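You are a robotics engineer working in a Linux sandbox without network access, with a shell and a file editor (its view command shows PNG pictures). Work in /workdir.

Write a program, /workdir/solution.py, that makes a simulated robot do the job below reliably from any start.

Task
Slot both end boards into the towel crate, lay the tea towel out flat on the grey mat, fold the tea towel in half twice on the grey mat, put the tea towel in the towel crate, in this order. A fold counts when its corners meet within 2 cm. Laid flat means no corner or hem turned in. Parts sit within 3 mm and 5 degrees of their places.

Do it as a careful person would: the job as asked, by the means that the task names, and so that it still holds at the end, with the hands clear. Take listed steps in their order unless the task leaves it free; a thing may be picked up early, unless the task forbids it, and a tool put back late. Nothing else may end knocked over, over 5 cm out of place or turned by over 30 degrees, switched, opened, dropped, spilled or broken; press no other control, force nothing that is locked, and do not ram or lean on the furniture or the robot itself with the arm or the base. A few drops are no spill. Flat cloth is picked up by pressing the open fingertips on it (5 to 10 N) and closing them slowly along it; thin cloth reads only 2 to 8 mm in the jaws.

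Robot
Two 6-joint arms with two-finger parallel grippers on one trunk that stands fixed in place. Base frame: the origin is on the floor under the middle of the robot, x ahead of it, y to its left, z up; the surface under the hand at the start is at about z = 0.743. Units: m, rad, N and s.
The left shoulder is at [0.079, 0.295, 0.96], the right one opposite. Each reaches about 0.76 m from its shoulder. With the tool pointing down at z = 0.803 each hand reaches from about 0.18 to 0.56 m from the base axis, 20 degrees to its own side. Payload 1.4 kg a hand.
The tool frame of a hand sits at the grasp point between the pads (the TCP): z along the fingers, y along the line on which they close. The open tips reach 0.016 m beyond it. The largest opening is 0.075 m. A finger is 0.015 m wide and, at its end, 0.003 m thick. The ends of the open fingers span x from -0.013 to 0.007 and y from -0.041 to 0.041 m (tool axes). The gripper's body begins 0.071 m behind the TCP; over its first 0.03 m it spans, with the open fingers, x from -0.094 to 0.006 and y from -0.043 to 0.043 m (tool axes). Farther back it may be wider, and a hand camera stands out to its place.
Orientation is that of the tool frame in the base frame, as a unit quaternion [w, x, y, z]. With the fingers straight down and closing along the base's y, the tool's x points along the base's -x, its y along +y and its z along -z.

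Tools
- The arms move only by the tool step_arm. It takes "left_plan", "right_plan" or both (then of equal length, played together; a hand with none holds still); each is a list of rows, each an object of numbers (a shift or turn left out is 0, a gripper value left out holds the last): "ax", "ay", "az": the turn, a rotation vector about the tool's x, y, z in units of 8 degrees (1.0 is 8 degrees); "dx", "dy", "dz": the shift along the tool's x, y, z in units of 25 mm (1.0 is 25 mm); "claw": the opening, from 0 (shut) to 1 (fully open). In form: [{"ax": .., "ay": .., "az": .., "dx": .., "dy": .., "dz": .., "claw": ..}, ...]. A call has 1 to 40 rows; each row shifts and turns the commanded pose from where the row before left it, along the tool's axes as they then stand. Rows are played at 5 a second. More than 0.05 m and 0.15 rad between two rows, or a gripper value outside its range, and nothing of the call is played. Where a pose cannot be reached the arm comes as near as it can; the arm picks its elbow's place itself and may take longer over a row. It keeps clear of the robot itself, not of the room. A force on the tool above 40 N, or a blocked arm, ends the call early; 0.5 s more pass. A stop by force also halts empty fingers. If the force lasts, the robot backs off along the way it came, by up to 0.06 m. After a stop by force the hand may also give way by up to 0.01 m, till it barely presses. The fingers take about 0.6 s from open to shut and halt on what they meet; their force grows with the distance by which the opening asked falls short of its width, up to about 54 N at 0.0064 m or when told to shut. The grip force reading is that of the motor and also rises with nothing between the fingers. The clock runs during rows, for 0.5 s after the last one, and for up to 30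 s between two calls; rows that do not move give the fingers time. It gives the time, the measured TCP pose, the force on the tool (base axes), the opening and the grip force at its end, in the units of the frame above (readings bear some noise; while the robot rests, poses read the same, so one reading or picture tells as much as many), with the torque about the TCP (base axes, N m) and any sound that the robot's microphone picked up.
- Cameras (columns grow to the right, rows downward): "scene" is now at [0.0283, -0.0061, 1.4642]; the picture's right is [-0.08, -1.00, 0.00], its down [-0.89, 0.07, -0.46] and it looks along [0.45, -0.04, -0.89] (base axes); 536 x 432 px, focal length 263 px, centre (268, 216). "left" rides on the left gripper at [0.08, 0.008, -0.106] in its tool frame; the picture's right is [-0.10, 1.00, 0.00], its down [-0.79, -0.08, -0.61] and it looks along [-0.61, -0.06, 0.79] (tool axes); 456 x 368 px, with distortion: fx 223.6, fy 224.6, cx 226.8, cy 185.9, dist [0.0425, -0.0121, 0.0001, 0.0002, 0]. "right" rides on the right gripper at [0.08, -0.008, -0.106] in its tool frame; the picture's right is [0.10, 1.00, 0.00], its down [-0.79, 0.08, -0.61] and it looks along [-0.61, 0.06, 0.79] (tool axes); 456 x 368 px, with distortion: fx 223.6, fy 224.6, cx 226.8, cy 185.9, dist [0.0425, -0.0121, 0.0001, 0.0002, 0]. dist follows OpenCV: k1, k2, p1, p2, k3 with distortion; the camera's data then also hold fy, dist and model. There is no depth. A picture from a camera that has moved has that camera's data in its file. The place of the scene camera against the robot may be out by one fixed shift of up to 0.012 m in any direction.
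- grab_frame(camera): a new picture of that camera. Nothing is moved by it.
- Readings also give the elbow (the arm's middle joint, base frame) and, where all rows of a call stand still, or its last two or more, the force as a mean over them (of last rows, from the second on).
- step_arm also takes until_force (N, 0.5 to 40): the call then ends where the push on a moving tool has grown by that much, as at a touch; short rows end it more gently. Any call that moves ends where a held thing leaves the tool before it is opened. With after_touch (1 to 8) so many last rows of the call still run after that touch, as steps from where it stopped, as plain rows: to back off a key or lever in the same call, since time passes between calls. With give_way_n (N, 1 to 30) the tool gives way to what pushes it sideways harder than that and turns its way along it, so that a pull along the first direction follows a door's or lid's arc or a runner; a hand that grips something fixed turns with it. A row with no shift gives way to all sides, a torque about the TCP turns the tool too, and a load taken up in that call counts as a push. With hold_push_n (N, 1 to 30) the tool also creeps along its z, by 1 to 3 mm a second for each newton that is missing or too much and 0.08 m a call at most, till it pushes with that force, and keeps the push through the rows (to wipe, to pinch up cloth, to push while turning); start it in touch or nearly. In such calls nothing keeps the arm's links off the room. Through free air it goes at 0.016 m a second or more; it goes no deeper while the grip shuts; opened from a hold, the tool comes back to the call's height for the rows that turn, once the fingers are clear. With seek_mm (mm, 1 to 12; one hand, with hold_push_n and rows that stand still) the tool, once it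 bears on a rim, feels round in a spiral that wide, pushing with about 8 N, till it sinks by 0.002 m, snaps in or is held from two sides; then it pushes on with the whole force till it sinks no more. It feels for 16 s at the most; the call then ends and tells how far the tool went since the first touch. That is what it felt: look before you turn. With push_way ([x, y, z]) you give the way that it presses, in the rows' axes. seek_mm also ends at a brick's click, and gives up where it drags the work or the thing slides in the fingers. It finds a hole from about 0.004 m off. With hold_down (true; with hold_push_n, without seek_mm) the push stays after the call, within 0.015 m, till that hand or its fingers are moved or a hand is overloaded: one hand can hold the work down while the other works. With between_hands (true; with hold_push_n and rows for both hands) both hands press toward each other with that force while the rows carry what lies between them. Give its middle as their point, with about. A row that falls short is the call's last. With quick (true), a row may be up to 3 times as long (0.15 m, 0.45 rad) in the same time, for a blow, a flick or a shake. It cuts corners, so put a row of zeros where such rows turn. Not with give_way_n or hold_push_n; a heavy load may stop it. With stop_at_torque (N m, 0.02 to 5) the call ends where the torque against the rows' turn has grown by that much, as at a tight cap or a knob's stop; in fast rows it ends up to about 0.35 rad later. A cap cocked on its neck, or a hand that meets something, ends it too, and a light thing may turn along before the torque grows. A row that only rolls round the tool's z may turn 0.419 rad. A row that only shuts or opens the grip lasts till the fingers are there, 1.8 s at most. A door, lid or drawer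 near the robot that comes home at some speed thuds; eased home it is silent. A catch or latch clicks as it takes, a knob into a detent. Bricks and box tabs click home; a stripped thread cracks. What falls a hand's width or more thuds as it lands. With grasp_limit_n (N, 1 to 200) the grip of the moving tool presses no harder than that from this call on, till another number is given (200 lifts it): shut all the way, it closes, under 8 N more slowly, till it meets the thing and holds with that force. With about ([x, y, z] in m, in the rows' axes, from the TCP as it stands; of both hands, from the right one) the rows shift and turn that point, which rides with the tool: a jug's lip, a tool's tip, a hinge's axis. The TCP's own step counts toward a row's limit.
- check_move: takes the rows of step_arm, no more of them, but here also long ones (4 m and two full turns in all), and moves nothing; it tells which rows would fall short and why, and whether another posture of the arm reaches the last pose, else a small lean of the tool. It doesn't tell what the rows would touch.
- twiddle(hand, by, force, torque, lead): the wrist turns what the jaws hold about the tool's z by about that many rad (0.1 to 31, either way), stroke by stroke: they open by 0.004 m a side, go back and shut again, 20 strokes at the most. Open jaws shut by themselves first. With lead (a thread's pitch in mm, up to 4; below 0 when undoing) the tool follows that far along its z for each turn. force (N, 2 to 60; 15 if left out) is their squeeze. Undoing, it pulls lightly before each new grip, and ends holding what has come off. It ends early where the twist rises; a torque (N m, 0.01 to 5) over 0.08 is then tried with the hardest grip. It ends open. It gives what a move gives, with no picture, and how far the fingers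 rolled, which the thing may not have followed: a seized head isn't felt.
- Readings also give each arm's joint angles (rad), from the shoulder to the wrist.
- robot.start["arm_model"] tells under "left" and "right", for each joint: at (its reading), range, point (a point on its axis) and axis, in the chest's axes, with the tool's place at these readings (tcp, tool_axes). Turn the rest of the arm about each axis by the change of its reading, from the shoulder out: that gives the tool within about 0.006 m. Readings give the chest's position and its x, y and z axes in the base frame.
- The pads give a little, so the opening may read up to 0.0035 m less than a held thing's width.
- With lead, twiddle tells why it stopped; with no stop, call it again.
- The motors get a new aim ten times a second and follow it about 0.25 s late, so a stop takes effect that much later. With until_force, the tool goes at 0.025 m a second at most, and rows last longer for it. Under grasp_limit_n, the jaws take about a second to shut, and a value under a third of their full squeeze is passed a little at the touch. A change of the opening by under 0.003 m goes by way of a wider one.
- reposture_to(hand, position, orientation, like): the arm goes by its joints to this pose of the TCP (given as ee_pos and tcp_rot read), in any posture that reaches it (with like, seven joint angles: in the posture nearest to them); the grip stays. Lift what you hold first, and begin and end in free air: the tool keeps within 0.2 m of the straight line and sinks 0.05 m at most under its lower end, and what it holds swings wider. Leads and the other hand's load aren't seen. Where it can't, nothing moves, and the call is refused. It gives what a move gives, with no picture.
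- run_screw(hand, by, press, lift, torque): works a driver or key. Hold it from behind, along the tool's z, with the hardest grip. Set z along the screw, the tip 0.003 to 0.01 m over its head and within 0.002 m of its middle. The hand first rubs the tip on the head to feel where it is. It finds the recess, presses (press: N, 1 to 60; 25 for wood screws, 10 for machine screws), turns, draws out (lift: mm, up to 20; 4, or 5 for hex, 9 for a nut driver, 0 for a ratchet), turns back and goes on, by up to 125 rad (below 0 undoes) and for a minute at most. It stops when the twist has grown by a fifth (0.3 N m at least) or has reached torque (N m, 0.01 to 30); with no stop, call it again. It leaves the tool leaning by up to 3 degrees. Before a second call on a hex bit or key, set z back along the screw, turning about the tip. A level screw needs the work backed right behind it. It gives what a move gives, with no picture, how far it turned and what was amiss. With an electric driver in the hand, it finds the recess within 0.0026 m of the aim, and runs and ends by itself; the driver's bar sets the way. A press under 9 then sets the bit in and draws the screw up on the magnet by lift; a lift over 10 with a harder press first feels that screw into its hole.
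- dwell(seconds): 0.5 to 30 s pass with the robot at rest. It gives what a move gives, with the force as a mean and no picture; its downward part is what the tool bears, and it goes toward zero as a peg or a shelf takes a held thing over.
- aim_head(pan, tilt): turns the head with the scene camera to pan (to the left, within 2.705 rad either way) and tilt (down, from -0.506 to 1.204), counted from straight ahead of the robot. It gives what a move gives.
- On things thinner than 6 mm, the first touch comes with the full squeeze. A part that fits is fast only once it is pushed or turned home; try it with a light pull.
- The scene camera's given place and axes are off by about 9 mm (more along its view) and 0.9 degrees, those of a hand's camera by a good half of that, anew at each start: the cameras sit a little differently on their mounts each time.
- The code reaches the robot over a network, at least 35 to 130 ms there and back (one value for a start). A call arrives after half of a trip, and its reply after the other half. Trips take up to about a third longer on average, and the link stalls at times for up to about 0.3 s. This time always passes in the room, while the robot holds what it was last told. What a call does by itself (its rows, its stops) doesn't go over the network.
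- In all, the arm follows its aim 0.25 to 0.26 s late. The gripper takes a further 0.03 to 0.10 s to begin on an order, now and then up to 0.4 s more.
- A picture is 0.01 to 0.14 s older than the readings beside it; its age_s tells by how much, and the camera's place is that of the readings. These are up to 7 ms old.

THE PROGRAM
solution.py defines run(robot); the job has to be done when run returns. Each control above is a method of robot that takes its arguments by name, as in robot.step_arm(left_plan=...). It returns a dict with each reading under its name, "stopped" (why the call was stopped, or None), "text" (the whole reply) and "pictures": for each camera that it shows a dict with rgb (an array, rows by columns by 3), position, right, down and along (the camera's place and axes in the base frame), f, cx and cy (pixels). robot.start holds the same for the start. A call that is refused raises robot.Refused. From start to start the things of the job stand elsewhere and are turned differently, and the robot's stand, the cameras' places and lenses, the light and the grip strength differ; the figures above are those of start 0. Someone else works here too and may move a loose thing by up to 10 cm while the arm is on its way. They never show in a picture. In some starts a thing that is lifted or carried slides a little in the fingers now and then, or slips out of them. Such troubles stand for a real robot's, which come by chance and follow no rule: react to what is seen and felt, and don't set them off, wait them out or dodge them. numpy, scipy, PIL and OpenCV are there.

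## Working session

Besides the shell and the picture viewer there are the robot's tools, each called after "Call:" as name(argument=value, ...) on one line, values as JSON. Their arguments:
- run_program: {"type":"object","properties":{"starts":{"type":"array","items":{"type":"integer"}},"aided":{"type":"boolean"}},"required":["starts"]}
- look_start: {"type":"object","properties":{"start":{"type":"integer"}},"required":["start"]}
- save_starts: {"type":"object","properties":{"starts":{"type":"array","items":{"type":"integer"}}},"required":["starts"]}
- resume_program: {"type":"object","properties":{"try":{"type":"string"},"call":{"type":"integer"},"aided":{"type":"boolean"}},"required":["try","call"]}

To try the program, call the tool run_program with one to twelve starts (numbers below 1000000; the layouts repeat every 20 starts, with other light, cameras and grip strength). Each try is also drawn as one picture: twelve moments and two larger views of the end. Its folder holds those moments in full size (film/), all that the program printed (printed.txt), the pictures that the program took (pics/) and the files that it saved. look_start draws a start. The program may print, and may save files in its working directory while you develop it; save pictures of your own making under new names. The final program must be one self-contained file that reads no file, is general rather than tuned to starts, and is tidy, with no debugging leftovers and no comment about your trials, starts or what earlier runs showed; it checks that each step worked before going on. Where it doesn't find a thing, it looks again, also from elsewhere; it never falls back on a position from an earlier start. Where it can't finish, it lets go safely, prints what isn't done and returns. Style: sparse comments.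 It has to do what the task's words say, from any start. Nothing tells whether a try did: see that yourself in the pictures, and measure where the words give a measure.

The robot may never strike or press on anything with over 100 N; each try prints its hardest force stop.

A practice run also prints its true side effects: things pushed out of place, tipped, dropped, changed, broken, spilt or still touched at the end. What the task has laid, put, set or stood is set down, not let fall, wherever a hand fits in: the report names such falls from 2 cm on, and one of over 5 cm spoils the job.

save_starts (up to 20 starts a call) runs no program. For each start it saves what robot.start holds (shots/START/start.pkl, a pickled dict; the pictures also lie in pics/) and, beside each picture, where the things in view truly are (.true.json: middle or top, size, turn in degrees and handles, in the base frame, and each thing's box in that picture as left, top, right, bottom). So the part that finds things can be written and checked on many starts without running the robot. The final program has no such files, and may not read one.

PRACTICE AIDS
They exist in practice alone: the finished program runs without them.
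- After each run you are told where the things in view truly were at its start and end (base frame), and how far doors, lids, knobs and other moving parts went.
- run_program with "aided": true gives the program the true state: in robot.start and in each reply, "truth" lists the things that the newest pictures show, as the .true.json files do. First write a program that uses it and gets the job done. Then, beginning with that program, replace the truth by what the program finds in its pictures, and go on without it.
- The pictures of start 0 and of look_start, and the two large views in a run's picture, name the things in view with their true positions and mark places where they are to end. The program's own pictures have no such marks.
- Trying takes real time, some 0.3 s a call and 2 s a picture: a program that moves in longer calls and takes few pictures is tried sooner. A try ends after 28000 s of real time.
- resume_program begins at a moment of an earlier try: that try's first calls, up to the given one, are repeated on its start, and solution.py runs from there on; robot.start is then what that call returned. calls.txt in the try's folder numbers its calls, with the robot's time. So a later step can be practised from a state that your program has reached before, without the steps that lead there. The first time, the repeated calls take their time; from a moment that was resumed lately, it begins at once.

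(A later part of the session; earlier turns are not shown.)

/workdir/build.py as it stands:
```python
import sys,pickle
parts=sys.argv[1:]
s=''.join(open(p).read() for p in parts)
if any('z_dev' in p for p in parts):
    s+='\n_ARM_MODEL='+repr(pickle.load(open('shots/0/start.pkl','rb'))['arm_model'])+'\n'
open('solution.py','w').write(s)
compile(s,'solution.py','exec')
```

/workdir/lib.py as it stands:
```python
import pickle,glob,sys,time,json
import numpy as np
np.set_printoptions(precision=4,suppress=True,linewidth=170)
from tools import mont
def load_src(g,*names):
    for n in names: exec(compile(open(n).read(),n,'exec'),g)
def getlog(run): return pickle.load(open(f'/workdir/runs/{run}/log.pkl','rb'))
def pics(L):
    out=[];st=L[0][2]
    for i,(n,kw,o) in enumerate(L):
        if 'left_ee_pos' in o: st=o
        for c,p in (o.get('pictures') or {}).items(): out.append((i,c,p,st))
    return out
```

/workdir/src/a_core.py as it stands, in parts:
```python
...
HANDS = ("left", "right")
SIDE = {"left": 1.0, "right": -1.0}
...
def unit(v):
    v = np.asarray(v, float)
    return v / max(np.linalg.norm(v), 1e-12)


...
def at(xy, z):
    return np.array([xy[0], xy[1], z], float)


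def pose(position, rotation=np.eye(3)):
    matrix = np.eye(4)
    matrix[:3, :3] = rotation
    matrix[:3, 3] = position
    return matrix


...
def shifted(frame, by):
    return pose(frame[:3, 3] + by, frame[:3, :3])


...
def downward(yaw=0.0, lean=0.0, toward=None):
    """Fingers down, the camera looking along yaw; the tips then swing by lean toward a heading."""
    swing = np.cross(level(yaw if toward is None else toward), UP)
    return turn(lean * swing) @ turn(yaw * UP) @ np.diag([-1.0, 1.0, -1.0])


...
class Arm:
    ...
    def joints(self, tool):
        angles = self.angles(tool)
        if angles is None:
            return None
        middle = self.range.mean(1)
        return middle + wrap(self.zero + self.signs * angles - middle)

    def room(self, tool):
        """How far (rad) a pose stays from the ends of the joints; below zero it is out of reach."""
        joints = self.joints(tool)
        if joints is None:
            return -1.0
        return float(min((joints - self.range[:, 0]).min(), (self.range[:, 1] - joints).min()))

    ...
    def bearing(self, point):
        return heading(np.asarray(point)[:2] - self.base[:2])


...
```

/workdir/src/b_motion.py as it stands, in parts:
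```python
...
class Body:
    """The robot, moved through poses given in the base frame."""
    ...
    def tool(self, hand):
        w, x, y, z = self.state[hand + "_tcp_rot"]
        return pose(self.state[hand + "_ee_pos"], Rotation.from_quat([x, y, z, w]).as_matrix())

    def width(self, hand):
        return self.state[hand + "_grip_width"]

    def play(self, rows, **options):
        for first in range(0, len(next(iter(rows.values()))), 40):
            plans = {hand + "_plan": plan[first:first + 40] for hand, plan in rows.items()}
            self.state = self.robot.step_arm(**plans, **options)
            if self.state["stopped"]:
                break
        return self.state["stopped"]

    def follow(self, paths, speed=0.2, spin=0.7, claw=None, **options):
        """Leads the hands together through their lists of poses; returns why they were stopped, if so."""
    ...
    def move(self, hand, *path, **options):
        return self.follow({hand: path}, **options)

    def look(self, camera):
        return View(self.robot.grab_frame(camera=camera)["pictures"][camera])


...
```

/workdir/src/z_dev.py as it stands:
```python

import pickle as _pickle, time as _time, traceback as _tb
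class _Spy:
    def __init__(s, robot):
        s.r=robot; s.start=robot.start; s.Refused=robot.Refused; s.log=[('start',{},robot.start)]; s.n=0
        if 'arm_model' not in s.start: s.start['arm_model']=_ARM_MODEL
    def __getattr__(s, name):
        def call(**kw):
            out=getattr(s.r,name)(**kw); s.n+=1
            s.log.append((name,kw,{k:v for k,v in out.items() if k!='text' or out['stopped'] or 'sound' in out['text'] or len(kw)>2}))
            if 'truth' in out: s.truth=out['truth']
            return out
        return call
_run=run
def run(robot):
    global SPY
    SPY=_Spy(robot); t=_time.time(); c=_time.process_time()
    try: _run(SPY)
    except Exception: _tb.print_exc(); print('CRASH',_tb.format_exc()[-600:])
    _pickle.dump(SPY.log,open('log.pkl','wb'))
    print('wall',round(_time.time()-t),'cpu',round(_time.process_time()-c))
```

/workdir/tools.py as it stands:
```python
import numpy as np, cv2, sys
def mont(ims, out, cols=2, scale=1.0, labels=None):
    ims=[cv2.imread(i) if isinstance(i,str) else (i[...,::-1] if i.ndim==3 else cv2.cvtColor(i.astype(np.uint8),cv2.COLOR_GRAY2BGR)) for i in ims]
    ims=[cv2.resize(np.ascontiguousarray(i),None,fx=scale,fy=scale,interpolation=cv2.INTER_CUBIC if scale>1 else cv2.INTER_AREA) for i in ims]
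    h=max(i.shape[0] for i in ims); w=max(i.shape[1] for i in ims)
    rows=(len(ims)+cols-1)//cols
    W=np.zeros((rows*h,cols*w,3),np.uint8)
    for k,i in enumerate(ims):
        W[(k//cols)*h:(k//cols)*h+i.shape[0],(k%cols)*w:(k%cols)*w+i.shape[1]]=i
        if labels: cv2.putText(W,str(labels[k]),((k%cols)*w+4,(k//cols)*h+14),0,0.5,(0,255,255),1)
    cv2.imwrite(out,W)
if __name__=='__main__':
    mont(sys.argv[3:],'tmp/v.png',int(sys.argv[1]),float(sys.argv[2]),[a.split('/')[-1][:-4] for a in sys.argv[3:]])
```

Call:
run_program(starts=[0,11], aided=true)

```text
start 0: the program ran to its end; ended at 63 s after 45 calls; force stops 0; side effects: none; picture: runs/004_start0/film.png
truly, at the start (base frame, m): end board middle [0.254, 0.306, 0.778], turned -67.0 degrees; end board middle [0.3, 0.326, 0.778], turned -67.0 degrees; tea towel middle [0.498, 0.309, 0.759], its own corners [[0.451, 0.386, 0.741], [0.403, 0.274, 0.741], [0.595, 0.3, 0.741], [0.554, 0.376, 0.741]], 24% lying open; grey mat top [0.445, -0.07, 0.743], turned -90.0 degrees; towel crate top [0.405, -0.465, 0.748], turned -90.0 degrees; board rest middle [0.277, 0.316, 0.75], turned -67.0 degrees
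truly, at the end (base frame, m): end board middle [0.254, 0.306, 0.778], turned -67.0 degrees; end board middle [0.3, 0.326, 0.778], turned -67.0 degrees; tea towel middle [0.497, 0.308, 0.758], its own corners [[0.45, 0.386, 0.741], [0.411, 0.266, 0.741], [0.595, 0.3, 0.741], [0.554, 0.376, 0.741]], 24% lying open; grey mat top [0.445, -0.07, 0.743], turned -90.0 degrees; towel crate top [0.405, -0.465, 0.748], turned -90.0 degrees; board rest middle [0.277, 0.316, 0.75], turned -67.0 degrees; towel crate middle [0.405, -0.465, 0.77], turned -90.0 degrees
.5] None 0.0748 0.2 [] 
touch 19.3 15 stopped in row 2 (left hand): the force on the tool changed by as much as was asked; the commanded pose now lies on the row's line, as far along as the tool got [0.4191, 0.0992, 0.7798] [-1.1, 1.0, -0.4] None 0.0748 0.1 [('stopped in row 2 (left hand)', "the force on the tool changed by as much as was asked; the commanded pose now lies on the row's line, as far along as the tool got")] 
still 21.0 16 None [0.4209, 0.0985, 0.7797] [0.2, 0.2, 0.9] [0.72, -0.44, -0.25] 0.0748 0.0 [] 
push 23.6 18 None [0.4217, 0.0978, 0.759] [0.2, -0.8, 5.0] [-1.27, 0.72, 3.06] 0.0748 0.0 [] 
still 25.1 19 None [0.4217, 0.0978, 0.7591] [-0.6, -0.5, 4.3] [-0.46, 0.2, 4.32] 0.0748 0.1 [] 
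above 25.9 19 None [0.4213, 0.0991, 0.7595] [0.7, -1.2, 1.9] None 0.0748 0.1 [] 
push 28.4 21 None [0.4212, 0.0989, 0.7584] [-1.9, 0.4, 7.5] [-2.26, 0.79, 6.78] 0.0748 0.0 [] 
above 30.8 24 None [0.4098, 0.2829, 0.7618] [-4.3, 0.0, 6.6] None 0.0449 0.1 [] 
push 33.5 30 None [0.4098, 0.2835, 0.7611] [-1.8, -0.5, 8.6] [-1.68, 0.17, 7.67] 0.0449 0.1 [] 
T shut 41.1 48 None [0.4142, 0.2877, 0.7593] [-0.2, 0.0, 9.5] [-1.2, 0.63, 8.94] 0.0 41.4 [] ([[0.45, 0.387, 0.741], [0.412, 0.266, 0.741], [0.595, 0.3, 0.741], [0.554, 0.376, 0.741]], 0.24)
T lift 42.6 52 None [0.4052, 0.2789, 0.8302] [6.0, -0.7, -1.4] None 0.0 41.8 [] ([[0.45, 0.386, 0.741], [0.411, 0.266, 0.741], [0.595, 0.3, 0.741], [0.554, 0.376, 0.741]], 0.24)
T hang 47.0 55 None [0.4491, 0.0007, 1.2265] [-3.7, 3.3, -5.0] None 0.0 41.9 [] ([[0.45, 0.386, 0.741], [0.411, 0.266, 0.741], [0.595, 0.3, 0.741], [0.554, 0.376, 0.741]], 0.24)
T hang 49.6 56 None [0.449, 0.0008, 1.2267] [-0.1, 0.3, -1.8] [-1.16, 0.95, -1.75] 0.0 41.7 [] ([[0.45, 0.386, 0.741], [0.411, 0.266, 0.741], [0.595, 0.3, 0.741], [0.554, 0.376, 0.741]], 0.24)
T laid 55.2 61 None [0.4947, -0.0673, 1.1983] [-1.5, 1.3, -2.0] None 0.0 42.0 [('left hand out of reach, approached as far as the arm can', 'row 3 (row 3: the arm is stretched; short by 0.027 m and 0.0 rad)')] ([[0.45, 0.386, 0.741], [0.411, 0.266, 0.741], [0.595, 0.3, 0.741], [0.554, 0.376, 0.741]], 0.24)
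T open 56.5 62 None [0.4957, -0.0677, 1.2] [-0.7, 0.0, 0.1] [-0.64, 0.54, -0.55] 0.0448 0.1 [] ([[0.45, 0.386, 0.741], [0.411, 0.266, 0.741], [0.595, 0.3, 0.741], [0.554, 0.376, 0.741]], 0.24)
T end 62.5 66 None [0.1958, 0.5527, 0.9692] [0.7, 0.4, -0.4] None 0.0448 0.1 [] ([[0.45, 0.386, 0.741], [0.411, 0.266, 0.741], [0.595, 0.3, 0.741], [0.554, 0.376, 0.741]], 0.24)
wall 66 cpu 1

start 11: the program ran to its end; ended at 59 s after 45 calls; force stops 0; side effects: none; picture: runs/004_start11/film.png
truly, at the start (base frame, m): end board middle [0.248, 0.348, 0.778], turned -80.0 degrees; end board middle [0.298, 0.357, 0.778], turned -80.0 degrees; tea towel middle [0.498, 0.309, 0.759], its own corners [[0.451, 0.386, 0.741], [0.403, 0.274, 0.741], [0.595, 0.3, 0.741], [0.554, 0.376, 0.741]], 24% lying open; grey mat top [0.445, -0.07, 0.743], turned -90.0 degrees; towel crate top [0.405, -0.465, 0.748], turned -90.0 degrees; board rest middle [0.273, 0.352, 0.75], turned -80.0 degrees; towel crate middle [0.405, -0.465, 0.77], turned -90.0 degrees
truly, at the end (base frame, m): end board middle [0.248, 0.348, 0.778], turned -80.0 degrees; end board middle [0.298, 0.357, 0.778], turned -80.0 degrees; tea towel middle [0.486, -0.03, 0.767], its own corners [[0.488, -0.054, 0.745], [0.436, 0.012, 0.763], [0.487, 0.0, 0.744], [0.493, -0.138, 0.744]], 18% lying open; grey mat top [0.445, -0.07, 0.743], turned -90.0 degrees; towel crate top [0.405, -0.465, 0.748], turned -90.0 degrees; board rest middle [0.273, 0.352, 0.75], turned -80.0 degrees; towel crate middle [0.405, -0.465, 0.77], turned -90.0 degrees
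16 stopped in row 2 (left hand): the force on the tool changed by as much as was asked; the commanded pose now lies on the row's line, as far along as the tool got [0.4225, 0.0976, 0.7832] [0.7, -0.5, -0.4] None 0.0746 0.0 [('stopped in row 2 (left hand)', "the force on the tool changed by as much as was asked; the commanded pose now lies on the row's line, as far along as the tool got")] 
still 21.4 17 None [0.4226, 0.098, 0.7832] [0.0, 0.4, -0.3] [-0.69, -0.07, 0.11] 0.0746 0.2 [] 
push 24.1 19 None [0.4239, 0.0972, 0.7606] [-2.3, 1.1, 4.3] [-1.83, 0.82, 2.87] 0.0746 0.0 [] 
still 25.7 20 None [0.4238, 0.0972, 0.7607] [-2.2, 0.0, 2.9] [-1.65, 0.27, 3.33] 0.0746 0.0 [] 
above 26.5 20 None [0.423, 0.098, 0.7609] [-1.7, 0.3, 2.7] None 0.075 0.1 [] 
push 29.2 22 None [0.4237, 0.0975, 0.7603] [0.0, -0.5, 7.0] [-1.24, -0.03, 6.12] 0.075 0.0 [] 
above 31.6 25 None [0.4105, 0.2803, 0.7635] [-3.1, 0.4, 6.2] None 0.0449 0.0 [] 
push 34.4 33 None [0.4108, 0.282, 0.7626] [-1.1, -0.7, 7.6] [-1.1, -0.15, 7.76] 0.0449 0.0 [] 
T shut 37.6 43 None [0.4143, 0.2853, 0.7608] [0.7, 0.7, 8.5] [-0.09, 0.3, 8.79] 0.0015 59.7 [] ([[0.447, 0.385, 0.741], [0.401, 0.271, 0.741], [0.595, 0.3, 0.741], [0.554, 0.375, 0.741]], 0.24)
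T lift 38.9 47 None [0.4046, 0.2792, 0.831] [-0.2, 0.0, -2.4] None 0.0015 60.0 [] ([[0.447, 0.386, 0.741], [0.35, 0.283, 0.77], [0.594, 0.3, 0.741], [0.554, 0.376, 0.741]], 0.26)
T hang 43.5 58 None [0.4494, 0.0044, 1.223] [2.6, -0.4, 1.3] None 0.0015 59.7 [] ([[0.477, -0.075, 0.898], [0.426, 0.033, 1.139], [0.483, -0.028, 0.906], [0.453, -0.112, 0.781]], 0.14)
T hang 46.1 62 None [0.4494, 0.0044, 1.2231] [-0.8, 0.5, -1.3] [-1.48, 1.21, -2.67] 0.0015 59.7 [] ([[0.465, -0.034, 0.892], [0.429, 0.039, 1.141], [0.475, -0.002, 0.905], [0.445, -0.093, 0.777]], 0.14)
T laid 52.1 73 None [0.4947, -0.0654, 1.2017] [-3.1, 2.4, -2.4] None 0.0015 60.0 [('left hand out of reach, approached as far as the arm can', 'row 3 (row 3: the arm is stretched; short by 0.028 m and 0.0 rad)')] ([[0.533, -0.14, 0.875], [0.474, -0.034, 1.116], [0.546, -0.103, 0.887], [0.54, -0.206, 0.765]], 0.17)
T open 53.3 76 None [0.4946, -0.0652, 1.2034] [-0.9, 0.9, 0.0] [-1.89, 1.8, -1.02] 0.0453 0.1 [] ([[0.488, -0.054, 0.745], [0.436, 0.012, 0.763], [0.487, 0.0, 0.744], [0.493, -0.138, 0.744]], 0.18)
T end 59.3 81 None [0.1965, 0.5535, 0.972] [-1.9, -5.2, -3.1] None 0.0453 0.1 [] ([[0.488, -0.054, 0.745], [0.436, 0.012, 0.763], [0.487, 0.0, 0.744], [0.493, -0.138, 0.744]], 0.18)
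wall 81 cpu 1
```

```bash
cd /workdir; cat > sh.py <<'EOF'
# usage: sh.py run cols scale idx...   (log indices; no idx lists them)
from lib import *
L=getlog(sys.argv[1]); P=pics(L)
if len(sys.argv)<5: print([(p[0],p[1][0]) for p in P]); sys.exit()
D={p[0]:p for p in P}; I=[int(a) for a in sys.argv[4:]]
mont([D[i][2]['rgb'] for i in I],'tmp/v.png',int(sys.argv[2]),float(sys.argv[3]),[f'{i}{D[i][1][0]}' for i in I])
EOF
./py sh.py 004_start11; ./py sh.py 004_start11 4 0.9 3 6 9 12 15 17 27 29 31 33 37 38
```

```text
[(0, 's'), (0, 'r'), (0, 'l'), (3, 'l'), (4, 'r'), (6, 'l'), (7, 'r'), (9, 'l'), (10, 'r'), (12, 'l'), (13, 'r'), (15, 'r'), (17, 'r'), (20, 'r'), (27, 'l'), (29, 'l'), (31, 'l'), (33, 'l'), (36, 'l'), (37, 'r'), (38, 's'), (43, 'l'), (45, 's')]
```

View /workdir/tmp/v.png

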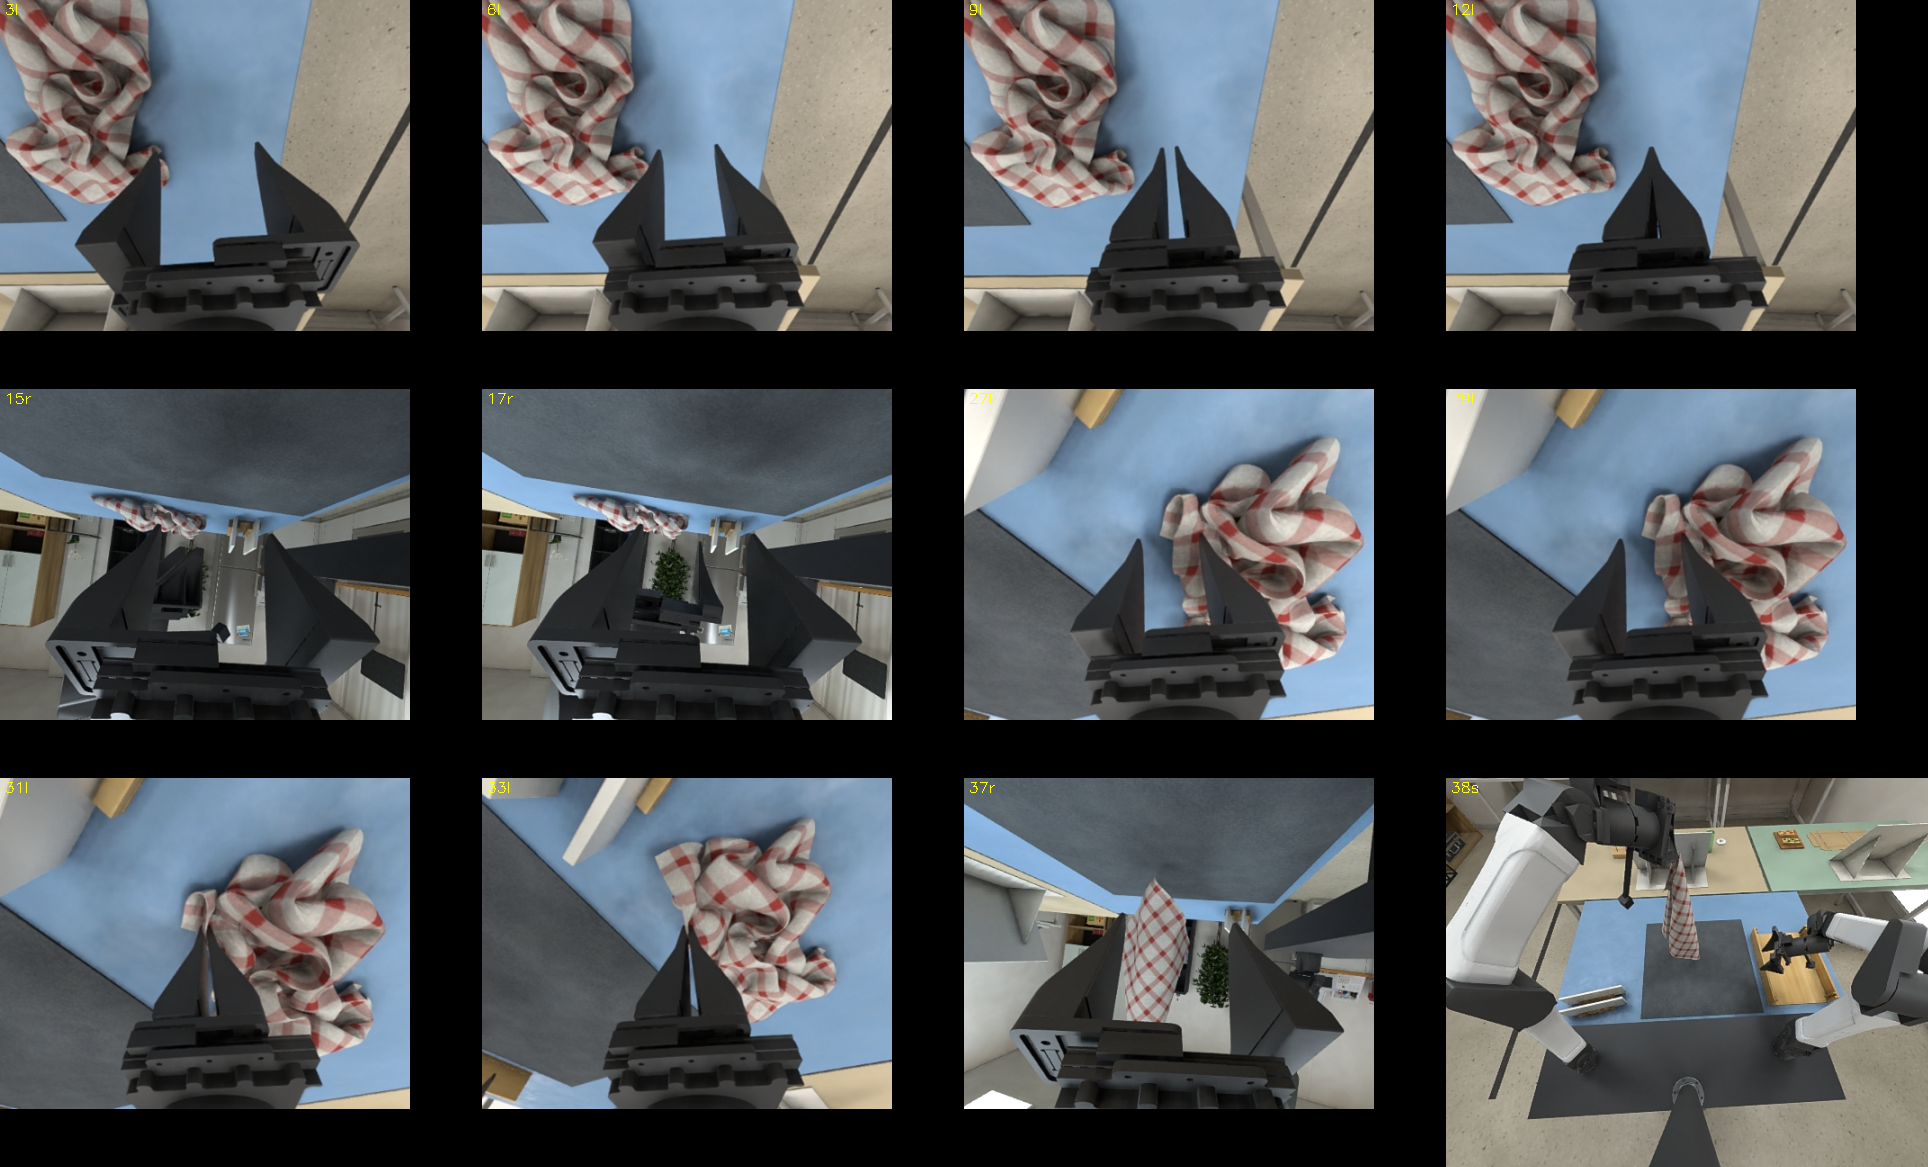

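```bash
cd /workdir; ./py sh.py 004_start0 3 1.2 29 31 33
```

```text
(no output)
```

View /workdir/tmp/v.png

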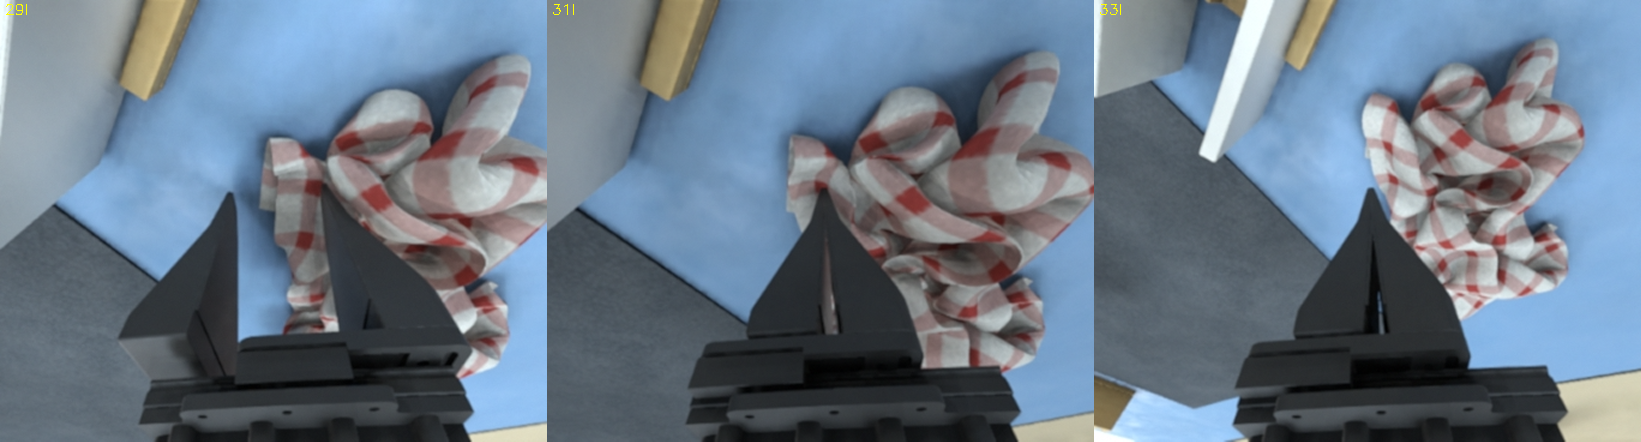

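```bash
cd /workdir; cat > tmp/e_common.py <<'EOF'

r=np.radians
def P(x,y,z,yaw=0,lean=0,toward=None): return pose([x,y,z],downward(r(yaw),r(lean),None if toward is None else r(toward)))
class X:
    def __init__(s,robot): s.b=Body(robot); s.t0=_time.time(); s.robot=robot
    def corners(s):
        return np.array([t for t in s.b.state['truth'] if t['name']=='tea towel'][0]['own_corners'])
    def rep(s,tag,*hs):
        st=s.b.state; t=[t for t in st.get('truth',[]) if t['name']=='tea towel']
        print(SPY.n,tag,st['time'],round(_time.time()-s.t0),[(st[h+'_ee_pos'],st[h+'_wrist_force'],st[h+'_grip_width']) for h in hs],*[(k,v) for k,v in st.items() if isinstance(v,str) and k not in('text','stopped')], (np.int32(np.round(np.array(t[0]['own_corners'])*1000)).tolist(),t[0]['lies_open']) if t and tag[0]=='T' else '')
    def auto(s,h,p,yaw=None,lo=0):
        a=s.b.arms[h]; yaw=a.bearing(p) if yaw is None else r(yaw)
        for lean in range(lo,95,5):
            T=pose(p,downward(yaw,r(lean)))
            if a.room(T)>0.08 and a.joints(T)[2]>0.6: return T
        print('unreachable',h,p); return pose(p,downward(yaw,r(60)))
    def pinch(s,goals,claw=0.6,push=6):
        b=s.b
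        b.follow({h:[shifted(T,[0,0,0.05])] for h,T in goals.items()},claw=claw)
        b.follow({h:[T] for h,T in goals.items()},speed=0.08)
        b.play({h:[{}]*8+[{'claw':c} for c in np.linspace(claw,0,9)[1:]] for h in goals},hold_push_n=push); s.rep('T pinch',*goals)
        for h in goals: b.look(h)
        b.follow({h:[shifted(b.tool(h),[0,0,0.06])] for h in goals},speed=0.1); s.rep('T lifted',*goals)
        return all(b.width(h)>0.0003 for h in goals)
    def park(s):
        b=s.b
        b.follow({h:[s.auto(h,[0.33,SIDE[h]*0.3,0.97]),P(0.2,SIDE[h]*0.56,0.97,SIDE[h]*62)] for h in HANDS if abs(b.tool(h)[1,3])<0.5},speed=0.24)
EOF
cat > tmp/e3.py <<'EOF'

def run(robot):
    x=X(robot); b=x.b; A=x.auto
    b.follow({'left':[A('left',[0.46,0.31,0.88])],'right':[A('right',[0.3,-0.35,0.95])]})
    x.pinch({'left':A('left',[0.46,0.31,0.765])},claw=0.8)
    b.move('left',A('left',[0.48,0.28,1.0]),A('left',[0.48,0.26,1.2]),A('left',[0.43,0.0,1.2]),A('left',[0.42,-0.15,1.2])); x.rep('T hang','left')
    b.move('left',*[A('left',[0.42,-0.15+0.3*k,1.17-0.3*k]) for k in np.linspace(0,1,6)],speed=0.12); x.rep('T laid','left')
    b.look('scene')
    c=x.corners(); i=c[:,1].argmin(); p=c[i]+0.025*unit(at(b.tool('left')[:3,3]-c[i],0)); p[2]=0.762
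    b.move('right',shifted(A('right',p,45),[0,0,0.13])); b.look('right')
    for k in range(3):
        if x.pinch({'right':A('right',p+[0,0.01*k,0],80)}): break
    b.follow({'left':[A('left',[0.45,0.08,1.0]),A('left',[0.5,0.05,1.14]),A('left',[0.62,0.05,1.14])],'right':[A('right',[0.45,-0.19,1.0]),A('right',[0.5,-0.19,1.14]),A('right',[0.62,-0.19,1.14])]}); x.rep('T hang',*HANDS)
    b.look('scene')
    b.follow({h:[A(h,[0.62-0.33*k,-0.07+SIDE[h]*0.12,1.11-0.33*k]) for k in np.linspace(0,1,6)] for h in HANDS},speed=0.12); x.rep('T laid',*HANDS)
    b.play({h:[{'claw':0.6},{}] for h in HANDS})
    b.follow({h:[shifted(b.tool(h),[0,0,0.12])] for h in HANDS}); x.rep('T free')
    b.look('left'); b.look('right')
    x.park(); b.look('scene')
    for rnd in range(2):
        c=x.corners(); m=np.array([t for t in b.state['truth'] if t['name']=='tea towel'][0]['centre'])
        pairs=[(i,(i+d)%4) for i in range(4) for d in (1,-1)]
        i,j=max(pairs,key=lambda p:c[p[0],1]-c[p[1],1]+(c[p[0],0]+c[p[1],0])*0.3*rnd)
        G={h:A(h,at(c[k]+0.025*unit(m-c[k]),0.762)) for h,k in zip(HANDS,(i,j))}
        b.follow({h:[A(h,[0.33,SIDE[h]*0.3,0.97]),A(h,at(G[h][:3,3],0.88))] for h in HANDS})
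        x.pinch(G)
        b.follow({h:[A(h,[0.45,-0.07+SIDE[h]*0.14,1.0]),A(h,[0.5,-0.07+SIDE[h]*0.15,1.14]),A(h,[0.62,-0.07+SIDE[h]*0.155,1.14])] for h in HANDS}); x.rep('T hang',*HANDS)
        b.look('scene')
        b.follow({h:[A(h,[0.62-0.34*k,-0.07+SIDE[h]*0.155,1.08-0.31*k]) for k in np.linspace(0,1,6)] for h in HANDS},speed=0.12); x.rep('T laid',*HANDS)
        b.play({h:[{'claw':0.6},{}] for h in HANDS})
        b.follow({h:[shifted(b.tool(h),[0,0,0.17])] for h in HANDS}); x.rep('T free')
        b.look('left'); b.look('right')
        x.park(); b.look('scene')
EOF
python3 build.py src/a_core.py src/b_motion.py tmp/e_common.py tmp/e3.py src/z_dev.py
```

```text
(no output)
```

Call:
run_program(starts=[11,4,7], aided=true)

```text
start 11: the program ran to its end; ended at 97 s after 57 calls; force stops 0; side effects: none; picture: runs/005_start11/film.png
truly, at the start (base frame, m): end board middle [0.248, 0.348, 0.778], turned -80.0 degrees; end board middle [0.298, 0.357, 0.778], turned -80.0 degrees; tea towel middle [0.498, 0.309, 0.759], its own corners [[0.451, 0.386, 0.741], [0.403, 0.274, 0.741], [0.595, 0.3, 0.741], [0.554, 0.376, 0.741]], 24% lying open; grey mat top [0.445, -0.07, 0.743], turned -90.0 degrees; towel crate top [0.405, -0.465, 0.748], turned -90.0 degrees; board rest middle [0.273, 0.352, 0.75], turned -80.0 degrees; towel crate middle [0.405, -0.465, 0.77], turned -90.0 degrees
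truly, at the end (base frame, m): end board middle [0.248, 0.348, 0.778], turned -80.0 degrees; end board middle [0.298, 0.357, 0.778], turned -80.0 degrees; tea towel middle [0.395, 0.038, 0.763], its own corners [[0.508, 0.004, 0.755], [0.467, 0.028, 0.746], [0.491, -0.006, 0.744], [0.49, 0.046, 0.76]], 21% lying open; grey mat top [0.445, -0.07, 0.743], turned -90.0 degrees; towel crate top [0.405, -0.465, 0.748], turned -90.0 degrees; board rest middle [0.273, 0.352, 0.75], turned -80.0 degrees; towel crate middle [0.405, -0.465, 0.77], turned -90.0 degrees
6, 771], [487, 23, 744], [477, 111, 746]], 0.18)
17 T hang 31.2 117 [([0.6157, 0.0512, 1.1429], [1.5, -1.1, 3.2], 0.0072), ([0.6169, -0.1874, 1.1396], [4.2, -0.3, 3.1], 0.0451)] ([[695, -3, 935], [577, 21, 1016], [700, 17, 987], [713, 46, 1018]], 0.11)
19 T laid 36.4 130 [([0.2975, 0.048, 0.7775], [2.1, -1.9, -0.6], 0.0071), ([0.2915, -0.1901, 0.7794], [1.6, -1.1, -2.1], 0.0451)] ([[507, 5, 756], [467, 27, 747], [486, -1, 744], [488, 46, 764]], 0.2)
21 T free 38.9 135 [] ([[508, 3, 755], [467, 28, 746], [491, -6, 744], [491, 45, 760]], 0.21)
29 T pinch 52.1 143 [([0.449, 0.0867, 0.8575], [1.0, -0.2, 0.8], 0.0002), ([0.4558, -0.0468, 0.8487], [1.8, 2.3, 0.8], 0.0001)] ([[508, 3, 755], [467, 28, 746], [491, -6, 744], [491, 45, 760]], 0.21)
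32 T lifted 53.6 145 [([0.449, 0.0881, 0.9084], [-8.5, 4.3, -2.6], 0.0002), ([0.4537, -0.0476, 0.9006], [-0.3, 0.0, -2.9], 0.0001)] ([[508, 3, 755], [467, 28, 746], [491, -6, 744], [491, 45, 760]], 0.21)
33 T hang 56.9 147 [([0.616, 0.0833, 1.1499], [-10.3, 3.5, -7.1], 0.0002), ([0.6176, -0.2239, 1.1465], [0.7, -0.2, 0.6], 0.0001)] ([[508, 3, 755], [467, 28, 746], [491, -6, 744], [491, 45, 760]], 0.21)
35 T laid 62.2 151 [([0.2813, 0.082, 0.7682], [3.4, -3.0, -2.1], 0.0002), ([0.2828, -0.2247, 0.7682], [1.2, -1.0, 2.1], 0.0001)] ([[508, 3, 755], [467, 28, 746], [491, -6, 744], [491, 45, 760]], 0.21)
37 T free 65.5 156 [] ([[508, 3, 755], [467, 28, 746], [491, -6, 744], [491, 45, 761]], 0.21)
45 T pinch 79.5 166 [([0.4428, 0.0969, 0.8254], [1.9, -0.8, 0.2], 0.0), ([0.4501, -0.0535, 0.8298], [0.9, -0.6, 0.7], 0.0002)] ([[508, 3, 755], [467, 28, 746], [491, -6, 744], [491, 45, 761]], 0.21)
48 T lifted 81.0 168 [([0.4423, 0.0978, 0.8752], [7.3, -4.2, -2.1], 0.0), ([0.4497, -0.0542, 0.8816], [-1.0, -0.1, -1.1], 0.0002)] ('left hand out of reach, approached as far as the arm can', 'row 3 (row 3: the arm would meet the other arm; short by 0.004 m and 0.0 rad)') ([[508, 3, 755], [467, 28, 746], [491, -6, 744], [491, 45, 761]], 0.21)
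49 T hang 84.4 170 [([0.6168, 0.0853, 1.1468], [-10.1, 4.5, -6.6], 0.0), ([0.6175, -0.2236, 1.1443], [-7.3, -0.3, -5.4], 0.0002)] ([[508, 3, 755], [467, 28, 746], [491, -6, 744], [491, 45, 761]], 0.21)
51 T laid 89.8 174 [([0.2813, 0.0832, 0.7679], [1.5, 0.1, 1.7], 0.0), ([0.2843, -0.2239, 0.7675], [1.1, 0.1, 0.9], 0.0002)] ([[508, 3, 755], [467, 28, 746], [491, -6, 744], [491, 45, 761]], 0.21)
53 T free 92.6 179 [] ([[508, 4, 755], [467, 28, 746], [491, -6, 744], [490, 46, 760]], 0.21)
wall 183 cpu 1

start 4: the program ran to its end; ended at 116 s after 57 calls; force stops 0; side effects: none; picture: runs/005_start4/film.png
truly, at the start (base frame, m): end board middle [0.297, 0.355, 0.778], turned -92.0 degrees; end board middle [0.347, 0.353, 0.778], turned -92.0 degrees; tea towel middle [0.498, 0.309, 0.759], its own corners [[0.451, 0.386, 0.741], [0.403, 0.274, 0.741], [0.595, 0.3, 0.741], [0.554, 0.376, 0.741]], 24% lying open; grey mat top [0.445, -0.07, 0.743], turned -90.0 degrees; towel crate top [0.405, -0.465, 0.748], turned -90.0 degrees; board rest middle [0.322, 0.354, 0.75], turned -92.0 degrees
truly, at the end (base frame, m): end board middle [0.297, 0.355, 0.778], turned -92.0 degrees; end board middle [0.347, 0.353, 0.778], turned -92.0 degrees; tea towel middle [0.363, -0.072, 0.748], its own corners [[0.536, 0.124, 0.744], [0.281, 0.119, 0.744], [0.296, -0.26, 0.744], [0.458, -0.297, 0.744]], 78% lying open; grey mat top [0.445, -0.07, 0.743], turned -90.0 degrees; towel crate top [0.405, -0.465, 0.748], turned -90.0 degrees; towel crate middle [0.405, -0.465, 0.77], turned -90.0 degrees; board rest middle [0.322, 0.354, 0.75], turned -92.0 degrees
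ght hand out of reach, approached as far as the arm can', 'row 5 (row 5: joint 4 at its end (1 is at the shoulder); short by 0.01 m and 0.017 rad)') ([[494, 34, 777], [439, 147, 892], [531, 7, 846], [524, 99, 870]], 0.11)
19 T laid 41.6 98 [([0.2895, 0.0505, 0.7799], [-0.6, 1.8, 1.0], 0.0028), ([0.2682, -0.1998, 0.7889], [3.9, 2.0, -2.1], 0.0449)] ([[495, 30, 767], [350, 144, 744], [467, -18, 744], [461, 66, 750]], 0.22)
21 T free 48.5 111 [] ([[496, 30, 765], [350, 146, 744], [467, -17, 744], [463, 64, 750]], 0.23)
29 T pinch 61.6 120 [([0.3546, 0.1286, 0.838], [-2.1, 0.6, 1.0], 0.0), ([0.4547, 0.0005, 0.8185], [-1.3, -1.2, 0.4], 0.0002)] ([[496, 30, 765], [350, 146, 744], [467, -17, 744], [463, 64, 750]], 0.23)
32 T lifted 62.8 122 [([0.3534, 0.1293, 0.8483], [0.5, -0.4, 0.9], 0.0), ([0.4539, -0.0004, 0.8296], [1.0, 1.8, -0.4], 0.0002)] ('stopped in row 3 (left hand)', 'the arm was blocked (arm near the other arm); the commanded pose is now the measured one') ([[496, 30, 765], [350, 146, 744], [467, -17, 744], [463, 64, 750]], 0.23)
33 T hang 66.4 123 [([0.6167, 0.0837, 1.1432], [-7.2, 3.0, -3.4], 0.0), ([0.6192, -0.2246, 1.142], [-9.0, -1.2, -7.5], 0.0002)] ([[496, 30, 765], [350, 146, 744], [467, -17, 744], [463, 64, 750]], 0.23)
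35 T laid 71.7 128 [([0.2809, 0.0833, 0.7662], [1.8, -0.4, 1.9], 0.0), ([0.2801, -0.2252, 0.7672], [-0.8, 0.8, 0.1], 0.0002)] ([[496, 30, 765], [344, 145, 744], [467, -17, 744], [463, 64, 750]], 0.24)
37 T free 79.0 142 [] ([[496, 30, 765], [328, 156, 744], [467, -17, 744], [463, 63, 750]], 0.25)
45 T pinch 98.6 178 [([0.3283, 0.1266, 0.7601], [-1.8, 1.2, 9.6], 0.0047), ([0.4461, -0.0021, 0.7611], [-1.9, -1.2, 9.4], 0.0064)] ([[500, 34, 744], [313, 140, 747], [466, 3, 744], [473, 55, 751]], 0.23)
48 T lifted 100.0 183 [([0.3282, 0.1306, 0.8007], [2.1, -0.9, -3.0], 0.0031), ([0.4444, -0.0037, 0.7865], [0.4, 0.0, -1.9], 0.0064)] ([[500, 34, 744], [314, 144, 785], [465, 2, 766], [474, 54, 751]], 0.23)
49 T hang 103.9 196 [([0.6162, 0.0793, 1.1439], [-5.8, 2.1, -4.9], 0.0031), ([0.6153, -0.2235, 1.149], [-8.8, 0.0, -7.2], 0.0061)] ([[695, 110, 876], [623, 80, 1110], [647, -217, 1142], [644, -144, 935]], 0.25)
51 T laid 109.3 212 [([0.2854, 0.0839, 0.7672], [1.9, -3.1, -1.0], 0.0031), ([0.2859, -0.2254, 0.7688], [3.0, 1.6, -1.2], 0.0061)] ([[540, 124, 744], [274, 103, 751], [307, -222, 747], [458, -297, 744]], 0.76)
53 T free 112.2 218 [] ([[536, 124, 744], [281, 119, 744], [296, -260, 744], [458, -297, 744]], 0.78)
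wall 221 cpu 1

start 7: the program ran to its end; ended at 100 s after 57 calls; force stops 0; side effects: none; picture: runs/005_start7/film.png
truly, at the start (base frame, m): end board middle [0.298, 0.356, 0.778], turned -84.0 degrees; end board middle [0.348, 0.361, 0.778], turned -84.0 degrees; tea towel middle [0.498, 0.309, 0.759], its own corners [[0.451, 0.386, 0.741], [0.403, 0.274, 0.741], [0.595, 0.3, 0.741], [0.554, 0.376, 0.741]], 24% lying open; grey mat top [0.445, -0.07, 0.743], turned -90.0 degrees; towel crate top [0.405, -0.465, 0.748], turned -90.0 degrees; board rest middle [0.323, 0.358, 0.75], turned -84.0 degrees; towel crate middle [0.405, -0.465, 0.77], turned -90.0 degrees
truly, at the end (base frame, m): end board middle [0.298, 0.356, 0.778], turned -84.0 degrees; end board middle [0.348, 0.361, 0.778], turned -84.0 degrees; tea towel middle [0.398, 0.03, 0.76], its own corners [[0.524, 0.027, 0.773], [0.518, 0.04, 0.751], [0.506, -0.044, 0.754], [0.475, 0.035, 0.769]], 20% lying open; grey mat top [0.445, -0.07, 0.743], turned -90.0 degrees; towel crate top [0.405, -0.465, 0.748], turned -90.0 degrees; board rest middle [0.323, 0.358, 0.75], turned -84.0 degrees; towel crate middle [0.405, -0.465, 0.77], turned -90.0 degrees
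s the arm can', 'row 2 (row 2: joint 4 at its end (1 is at the shoulder); short by 0.011 m and 0.0 rad)') ([[488, 50, 744], [460, 27, 744], [505, 10, 744], [498, 106, 746]], 0.14)
17 T hang 35.6 103 [([0.6146, 0.0499, 1.1429], [0.2, -0.5, -0.3], 0.0068), ([0.6216, -0.1853, 1.1371], [-10.4, -2.7, -7.6], 0.0451)] ([[669, 57, 940], [656, 27, 926], [720, 7, 1009], [693, 69, 1027]], 0.11)
19 T laid 40.8 121 [([0.3035, 0.0521, 0.7757], [-2.2, 3.2, 0.3], 0.007), ([0.2903, -0.1917, 0.7792], [3.2, 1.0, 0.1], 0.0451)] ([[523, 26, 774], [518, 40, 752], [505, -43, 753], [475, 35, 768]], 0.19)
21 T free 43.7 126 [] ([[523, 26, 774], [518, 40, 752], [507, -46, 754], [475, 34, 768]], 0.2)
29 T pinch 56.7 135 [([0.4821, 0.0648, 0.8395], [-8.1, 3.3, 0.3], 0.0002), ([0.4764, -0.0636, 0.8452], [-3.1, -2.1, 0.2], 0.0002)] ([[523, 26, 774], [518, 40, 752], [507, -46, 754], [475, 34, 768]], 0.2)
32 T lifted 58.1 137 [([0.4833, 0.0623, 0.8941], [-4.4, 2.3, -2.9], 0.0002), ([0.4754, -0.0645, 0.8965], [1.6, 0.7, -1.9], 0.0002)] ([[523, 26, 774], [518, 40, 752], [507, -46, 754], [475, 34, 768]], 0.2)
33 T hang 61.3 139 [([0.6157, 0.0855, 1.1453], [-0.1, 0.0, 0.5], 0.0002), ([0.6187, -0.2248, 1.1435], [4.9, 0.7, 2.9], 0.0002)] ([[523, 26, 774], [518, 40, 752], [507, -46, 754], [475, 34, 768]], 0.2)
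35 T laid 66.6 143 [([0.2793, 0.0835, 0.7696], [3.2, -2.0, 0.4], 0.0002), ([0.2858, -0.2213, 0.7715], [3.5, -0.1, 0.4], 0.0002)] ([[524, 26, 774], [518, 41, 751], [506, -44, 754], [476, 34, 768]], 0.2)
37 T free 69.5 148 [] ([[524, 27, 773], [518, 40, 751], [506, -44, 754], [476, 34, 769]], 0.2)
45 T pinch 82.7 157 [([0.486, 0.0709, 0.8464], [5.3, -3.2, 0.4], 0.0001), ([0.4802, -0.0538, 0.8384], [3.8, 2.1, 0.0], 0.0)] ([[524, 27, 773], [518, 40, 751], [506, -44, 754], [476, 34, 769]], 0.2)
48 T lifted 84.0 159 [([0.485, 0.071, 0.8988], [-6.0, 3.1, -3.5], 0.0001), ([0.4794, -0.0528, 0.8871], [-4.1, -3.1, -2.2], 0.0)] ([[524, 27, 773], [518, 40, 751], [506, -44, 754], [476, 34, 769]], 0.2)
49 T hang 87.8 161 [([0.6163, 0.081, 1.1431], [-1.0, 1.1, -0.4], 0.0001), ([0.6158, -0.2244, 1.1472], [-9.9, -1.9, -7.6], 0.0)] ([[524, 27, 773], [518, 40, 751], [506, -44, 754], [476, 34, 769]], 0.2)
51 T laid 93.1 166 [([0.2822, 0.0861, 0.769], [4.5, -3.7, -2.5], 0.0001), ([0.2838, -0.2256, 0.7734], [2.3, -0.8, 0.7], 0.0)] ([[524, 27, 773], [518, 40, 751], [506, -44, 754], [476, 35, 769]], 0.2)
53 T free 96.1 171 [] ([[524, 27, 773], [518, 40, 751], [506, -44, 754], [475, 35, 769]], 0.2)
wall 175 cpu 1
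```

```bash
cd /workdir; python3 - <<'EOF'
s=open('src/z_dev.py').read()
s=s.replace("_run=run\n","""_run=run
import builtins as _bi
_LINES=[]
def print(*a):
    _LINES.append(' '.join(str(x) for x in a))
def note(*a):
    print(f'[{SPY.n} {SPY.time:.0f}s]',*[np.round(np.asarray(x,float),4).tolist() if isinstance(x,(np.ndarray,float,np.floating)) else x for x in a])
""").replace("s.n=0\n","s.n=0; s.time=0; s.truth=robot.start.get('truth')\n").replace("            if 'truth' in out:","            s.time=out.get('time',s.time)\n            if 'truth' in out:")
s=s.replace("    print('wall',","    open('out.txt','w').write('\\n'.join(_LINES)+'\\n')\n    for l in _LINES:\n        if l.startswith(('CRASH','Not done','Done','!')): _bi.print(l)\n    _bi.print('wall',").replace("_tb.print_exc(); ","")
open('src/z_dev.py','w').write(s)
EOF
cat > tmp/e4.py <<'EOF'

def run(robot):
    x=X(robot); b=x.b; A=x.auto
    b.look('scene'); b.state=robot.dwell(seconds=0.5)
    for rnd in range(2):
        c=x.corners(); m=np.array([t for t in b.state['truth'] if t['name']=='tea towel'][0]['centre'])
        pairs=[(i,(i+d)%4) for i in range(4) for d in (1,-1)]
        i,j=max(pairs,key=lambda p:c[p[0],1]-c[p[1],1]-(c[p[0],0]+c[p[1],0])*0.3)
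        G={h:A(h,at(c[k]+0.03*unit(m-c[k]),0.762),-SIDE[h]*45) for h,k in zip(HANDS,(i,j))}
        b.follow({h:[A(h,[0.33,SIDE[h]*0.3,0.97]),shifted(G[h],[0,0,.1])] for h in HANDS})
        b.look('left'); b.look('right')
        x.pinch(G,claw=0.5)
        b.follow({h:[A(h,[0.42,-0.07+SIDE[h]*0.15,0.98],lo=10),A(h,[0.5,-0.07+SIDE[h]*0.15,1.14]),A(h,[0.62,-0.07+SIDE[h]*0.155,1.14])] for h in HANDS}); x.rep('T hang',*HANDS)
        b.look('scene')
        b.follow({h:[A(h,[0.62-0.36*k,-0.07+SIDE[h]*0.155,1.08-0.31*k]) for k in np.linspace(0,1,6)] for h in HANDS},speed=0.12); x.rep('T laid',*HANDS)
        b.look('left'); b.look('right')
        b.play({h:[{'claw':0.4},{}] for h in HANDS})
        b.follow({h:[shifted(b.tool(h),[0,0,0.17])] for h in HANDS}); x.rep('T free')
        b.look('left'); b.look('right')
        x.park(); b.look('scene')
EOF
python3 build.py src/a_core.py src/b_motion.py tmp/e_common.py tmp/e4.py src/z_dev.py; tail -3 runs/005_start4/calls.txt
```

```text
55 112.3 s grab_frame
56 115.7 s step_arm
57 115.8 s grab_frame
```

Call:
resume_program(try="005_start4", call=56, aided=true)

```text
start 4: the program ran to its end; ended at 179 s after 42 calls; force stops 0; side effects: none; picture: runs/006_start4/film.png
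truly, at the start (base frame, m): end board middle [0.297, 0.355, 0.778], turned -92.0 degrees; end board middle [0.347, 0.353, 0.778], turned -92.0 degrees; tea towel middle [0.498, 0.309, 0.759], its own corners [[0.451, 0.386, 0.741], [0.403, 0.274, 0.741], [0.595, 0.3, 0.741], [0.554, 0.376, 0.741]], 24% lying open; grey mat top [0.445, -0.07, 0.743], turned -90.0 degrees; towel crate top [0.405, -0.465, 0.748], turned -90.0 degrees; board rest middle [0.322, 0.354, 0.75], turned -92.0 degrees
truly, at the end (base frame, m): end board middle [0.297, 0.355, 0.778], turned -92.0 degrees; end board middle [0.347, 0.353, 0.778], turned -92.0 degrees; tea towel middle [0.416, -0.076, 0.75], its own corners [[0.263, 0.089, 0.744], [0.555, 0.113, 0.762], [0.475, -0.278, 0.744], [0.267, -0.245, 0.755]], 73% lying open; grey mat top [0.445, -0.07, 0.743], turned -90.0 degrees; towel crate top [0.405, -0.465, 0.748], turned -90.0 degrees; towel crate middle [0.405, -0.465, 0.77], turned -90.0 degrees; board rest middle [0.322, 0.354, 0.75], turned -92.0 degrees
wall 117 cpu 1
```

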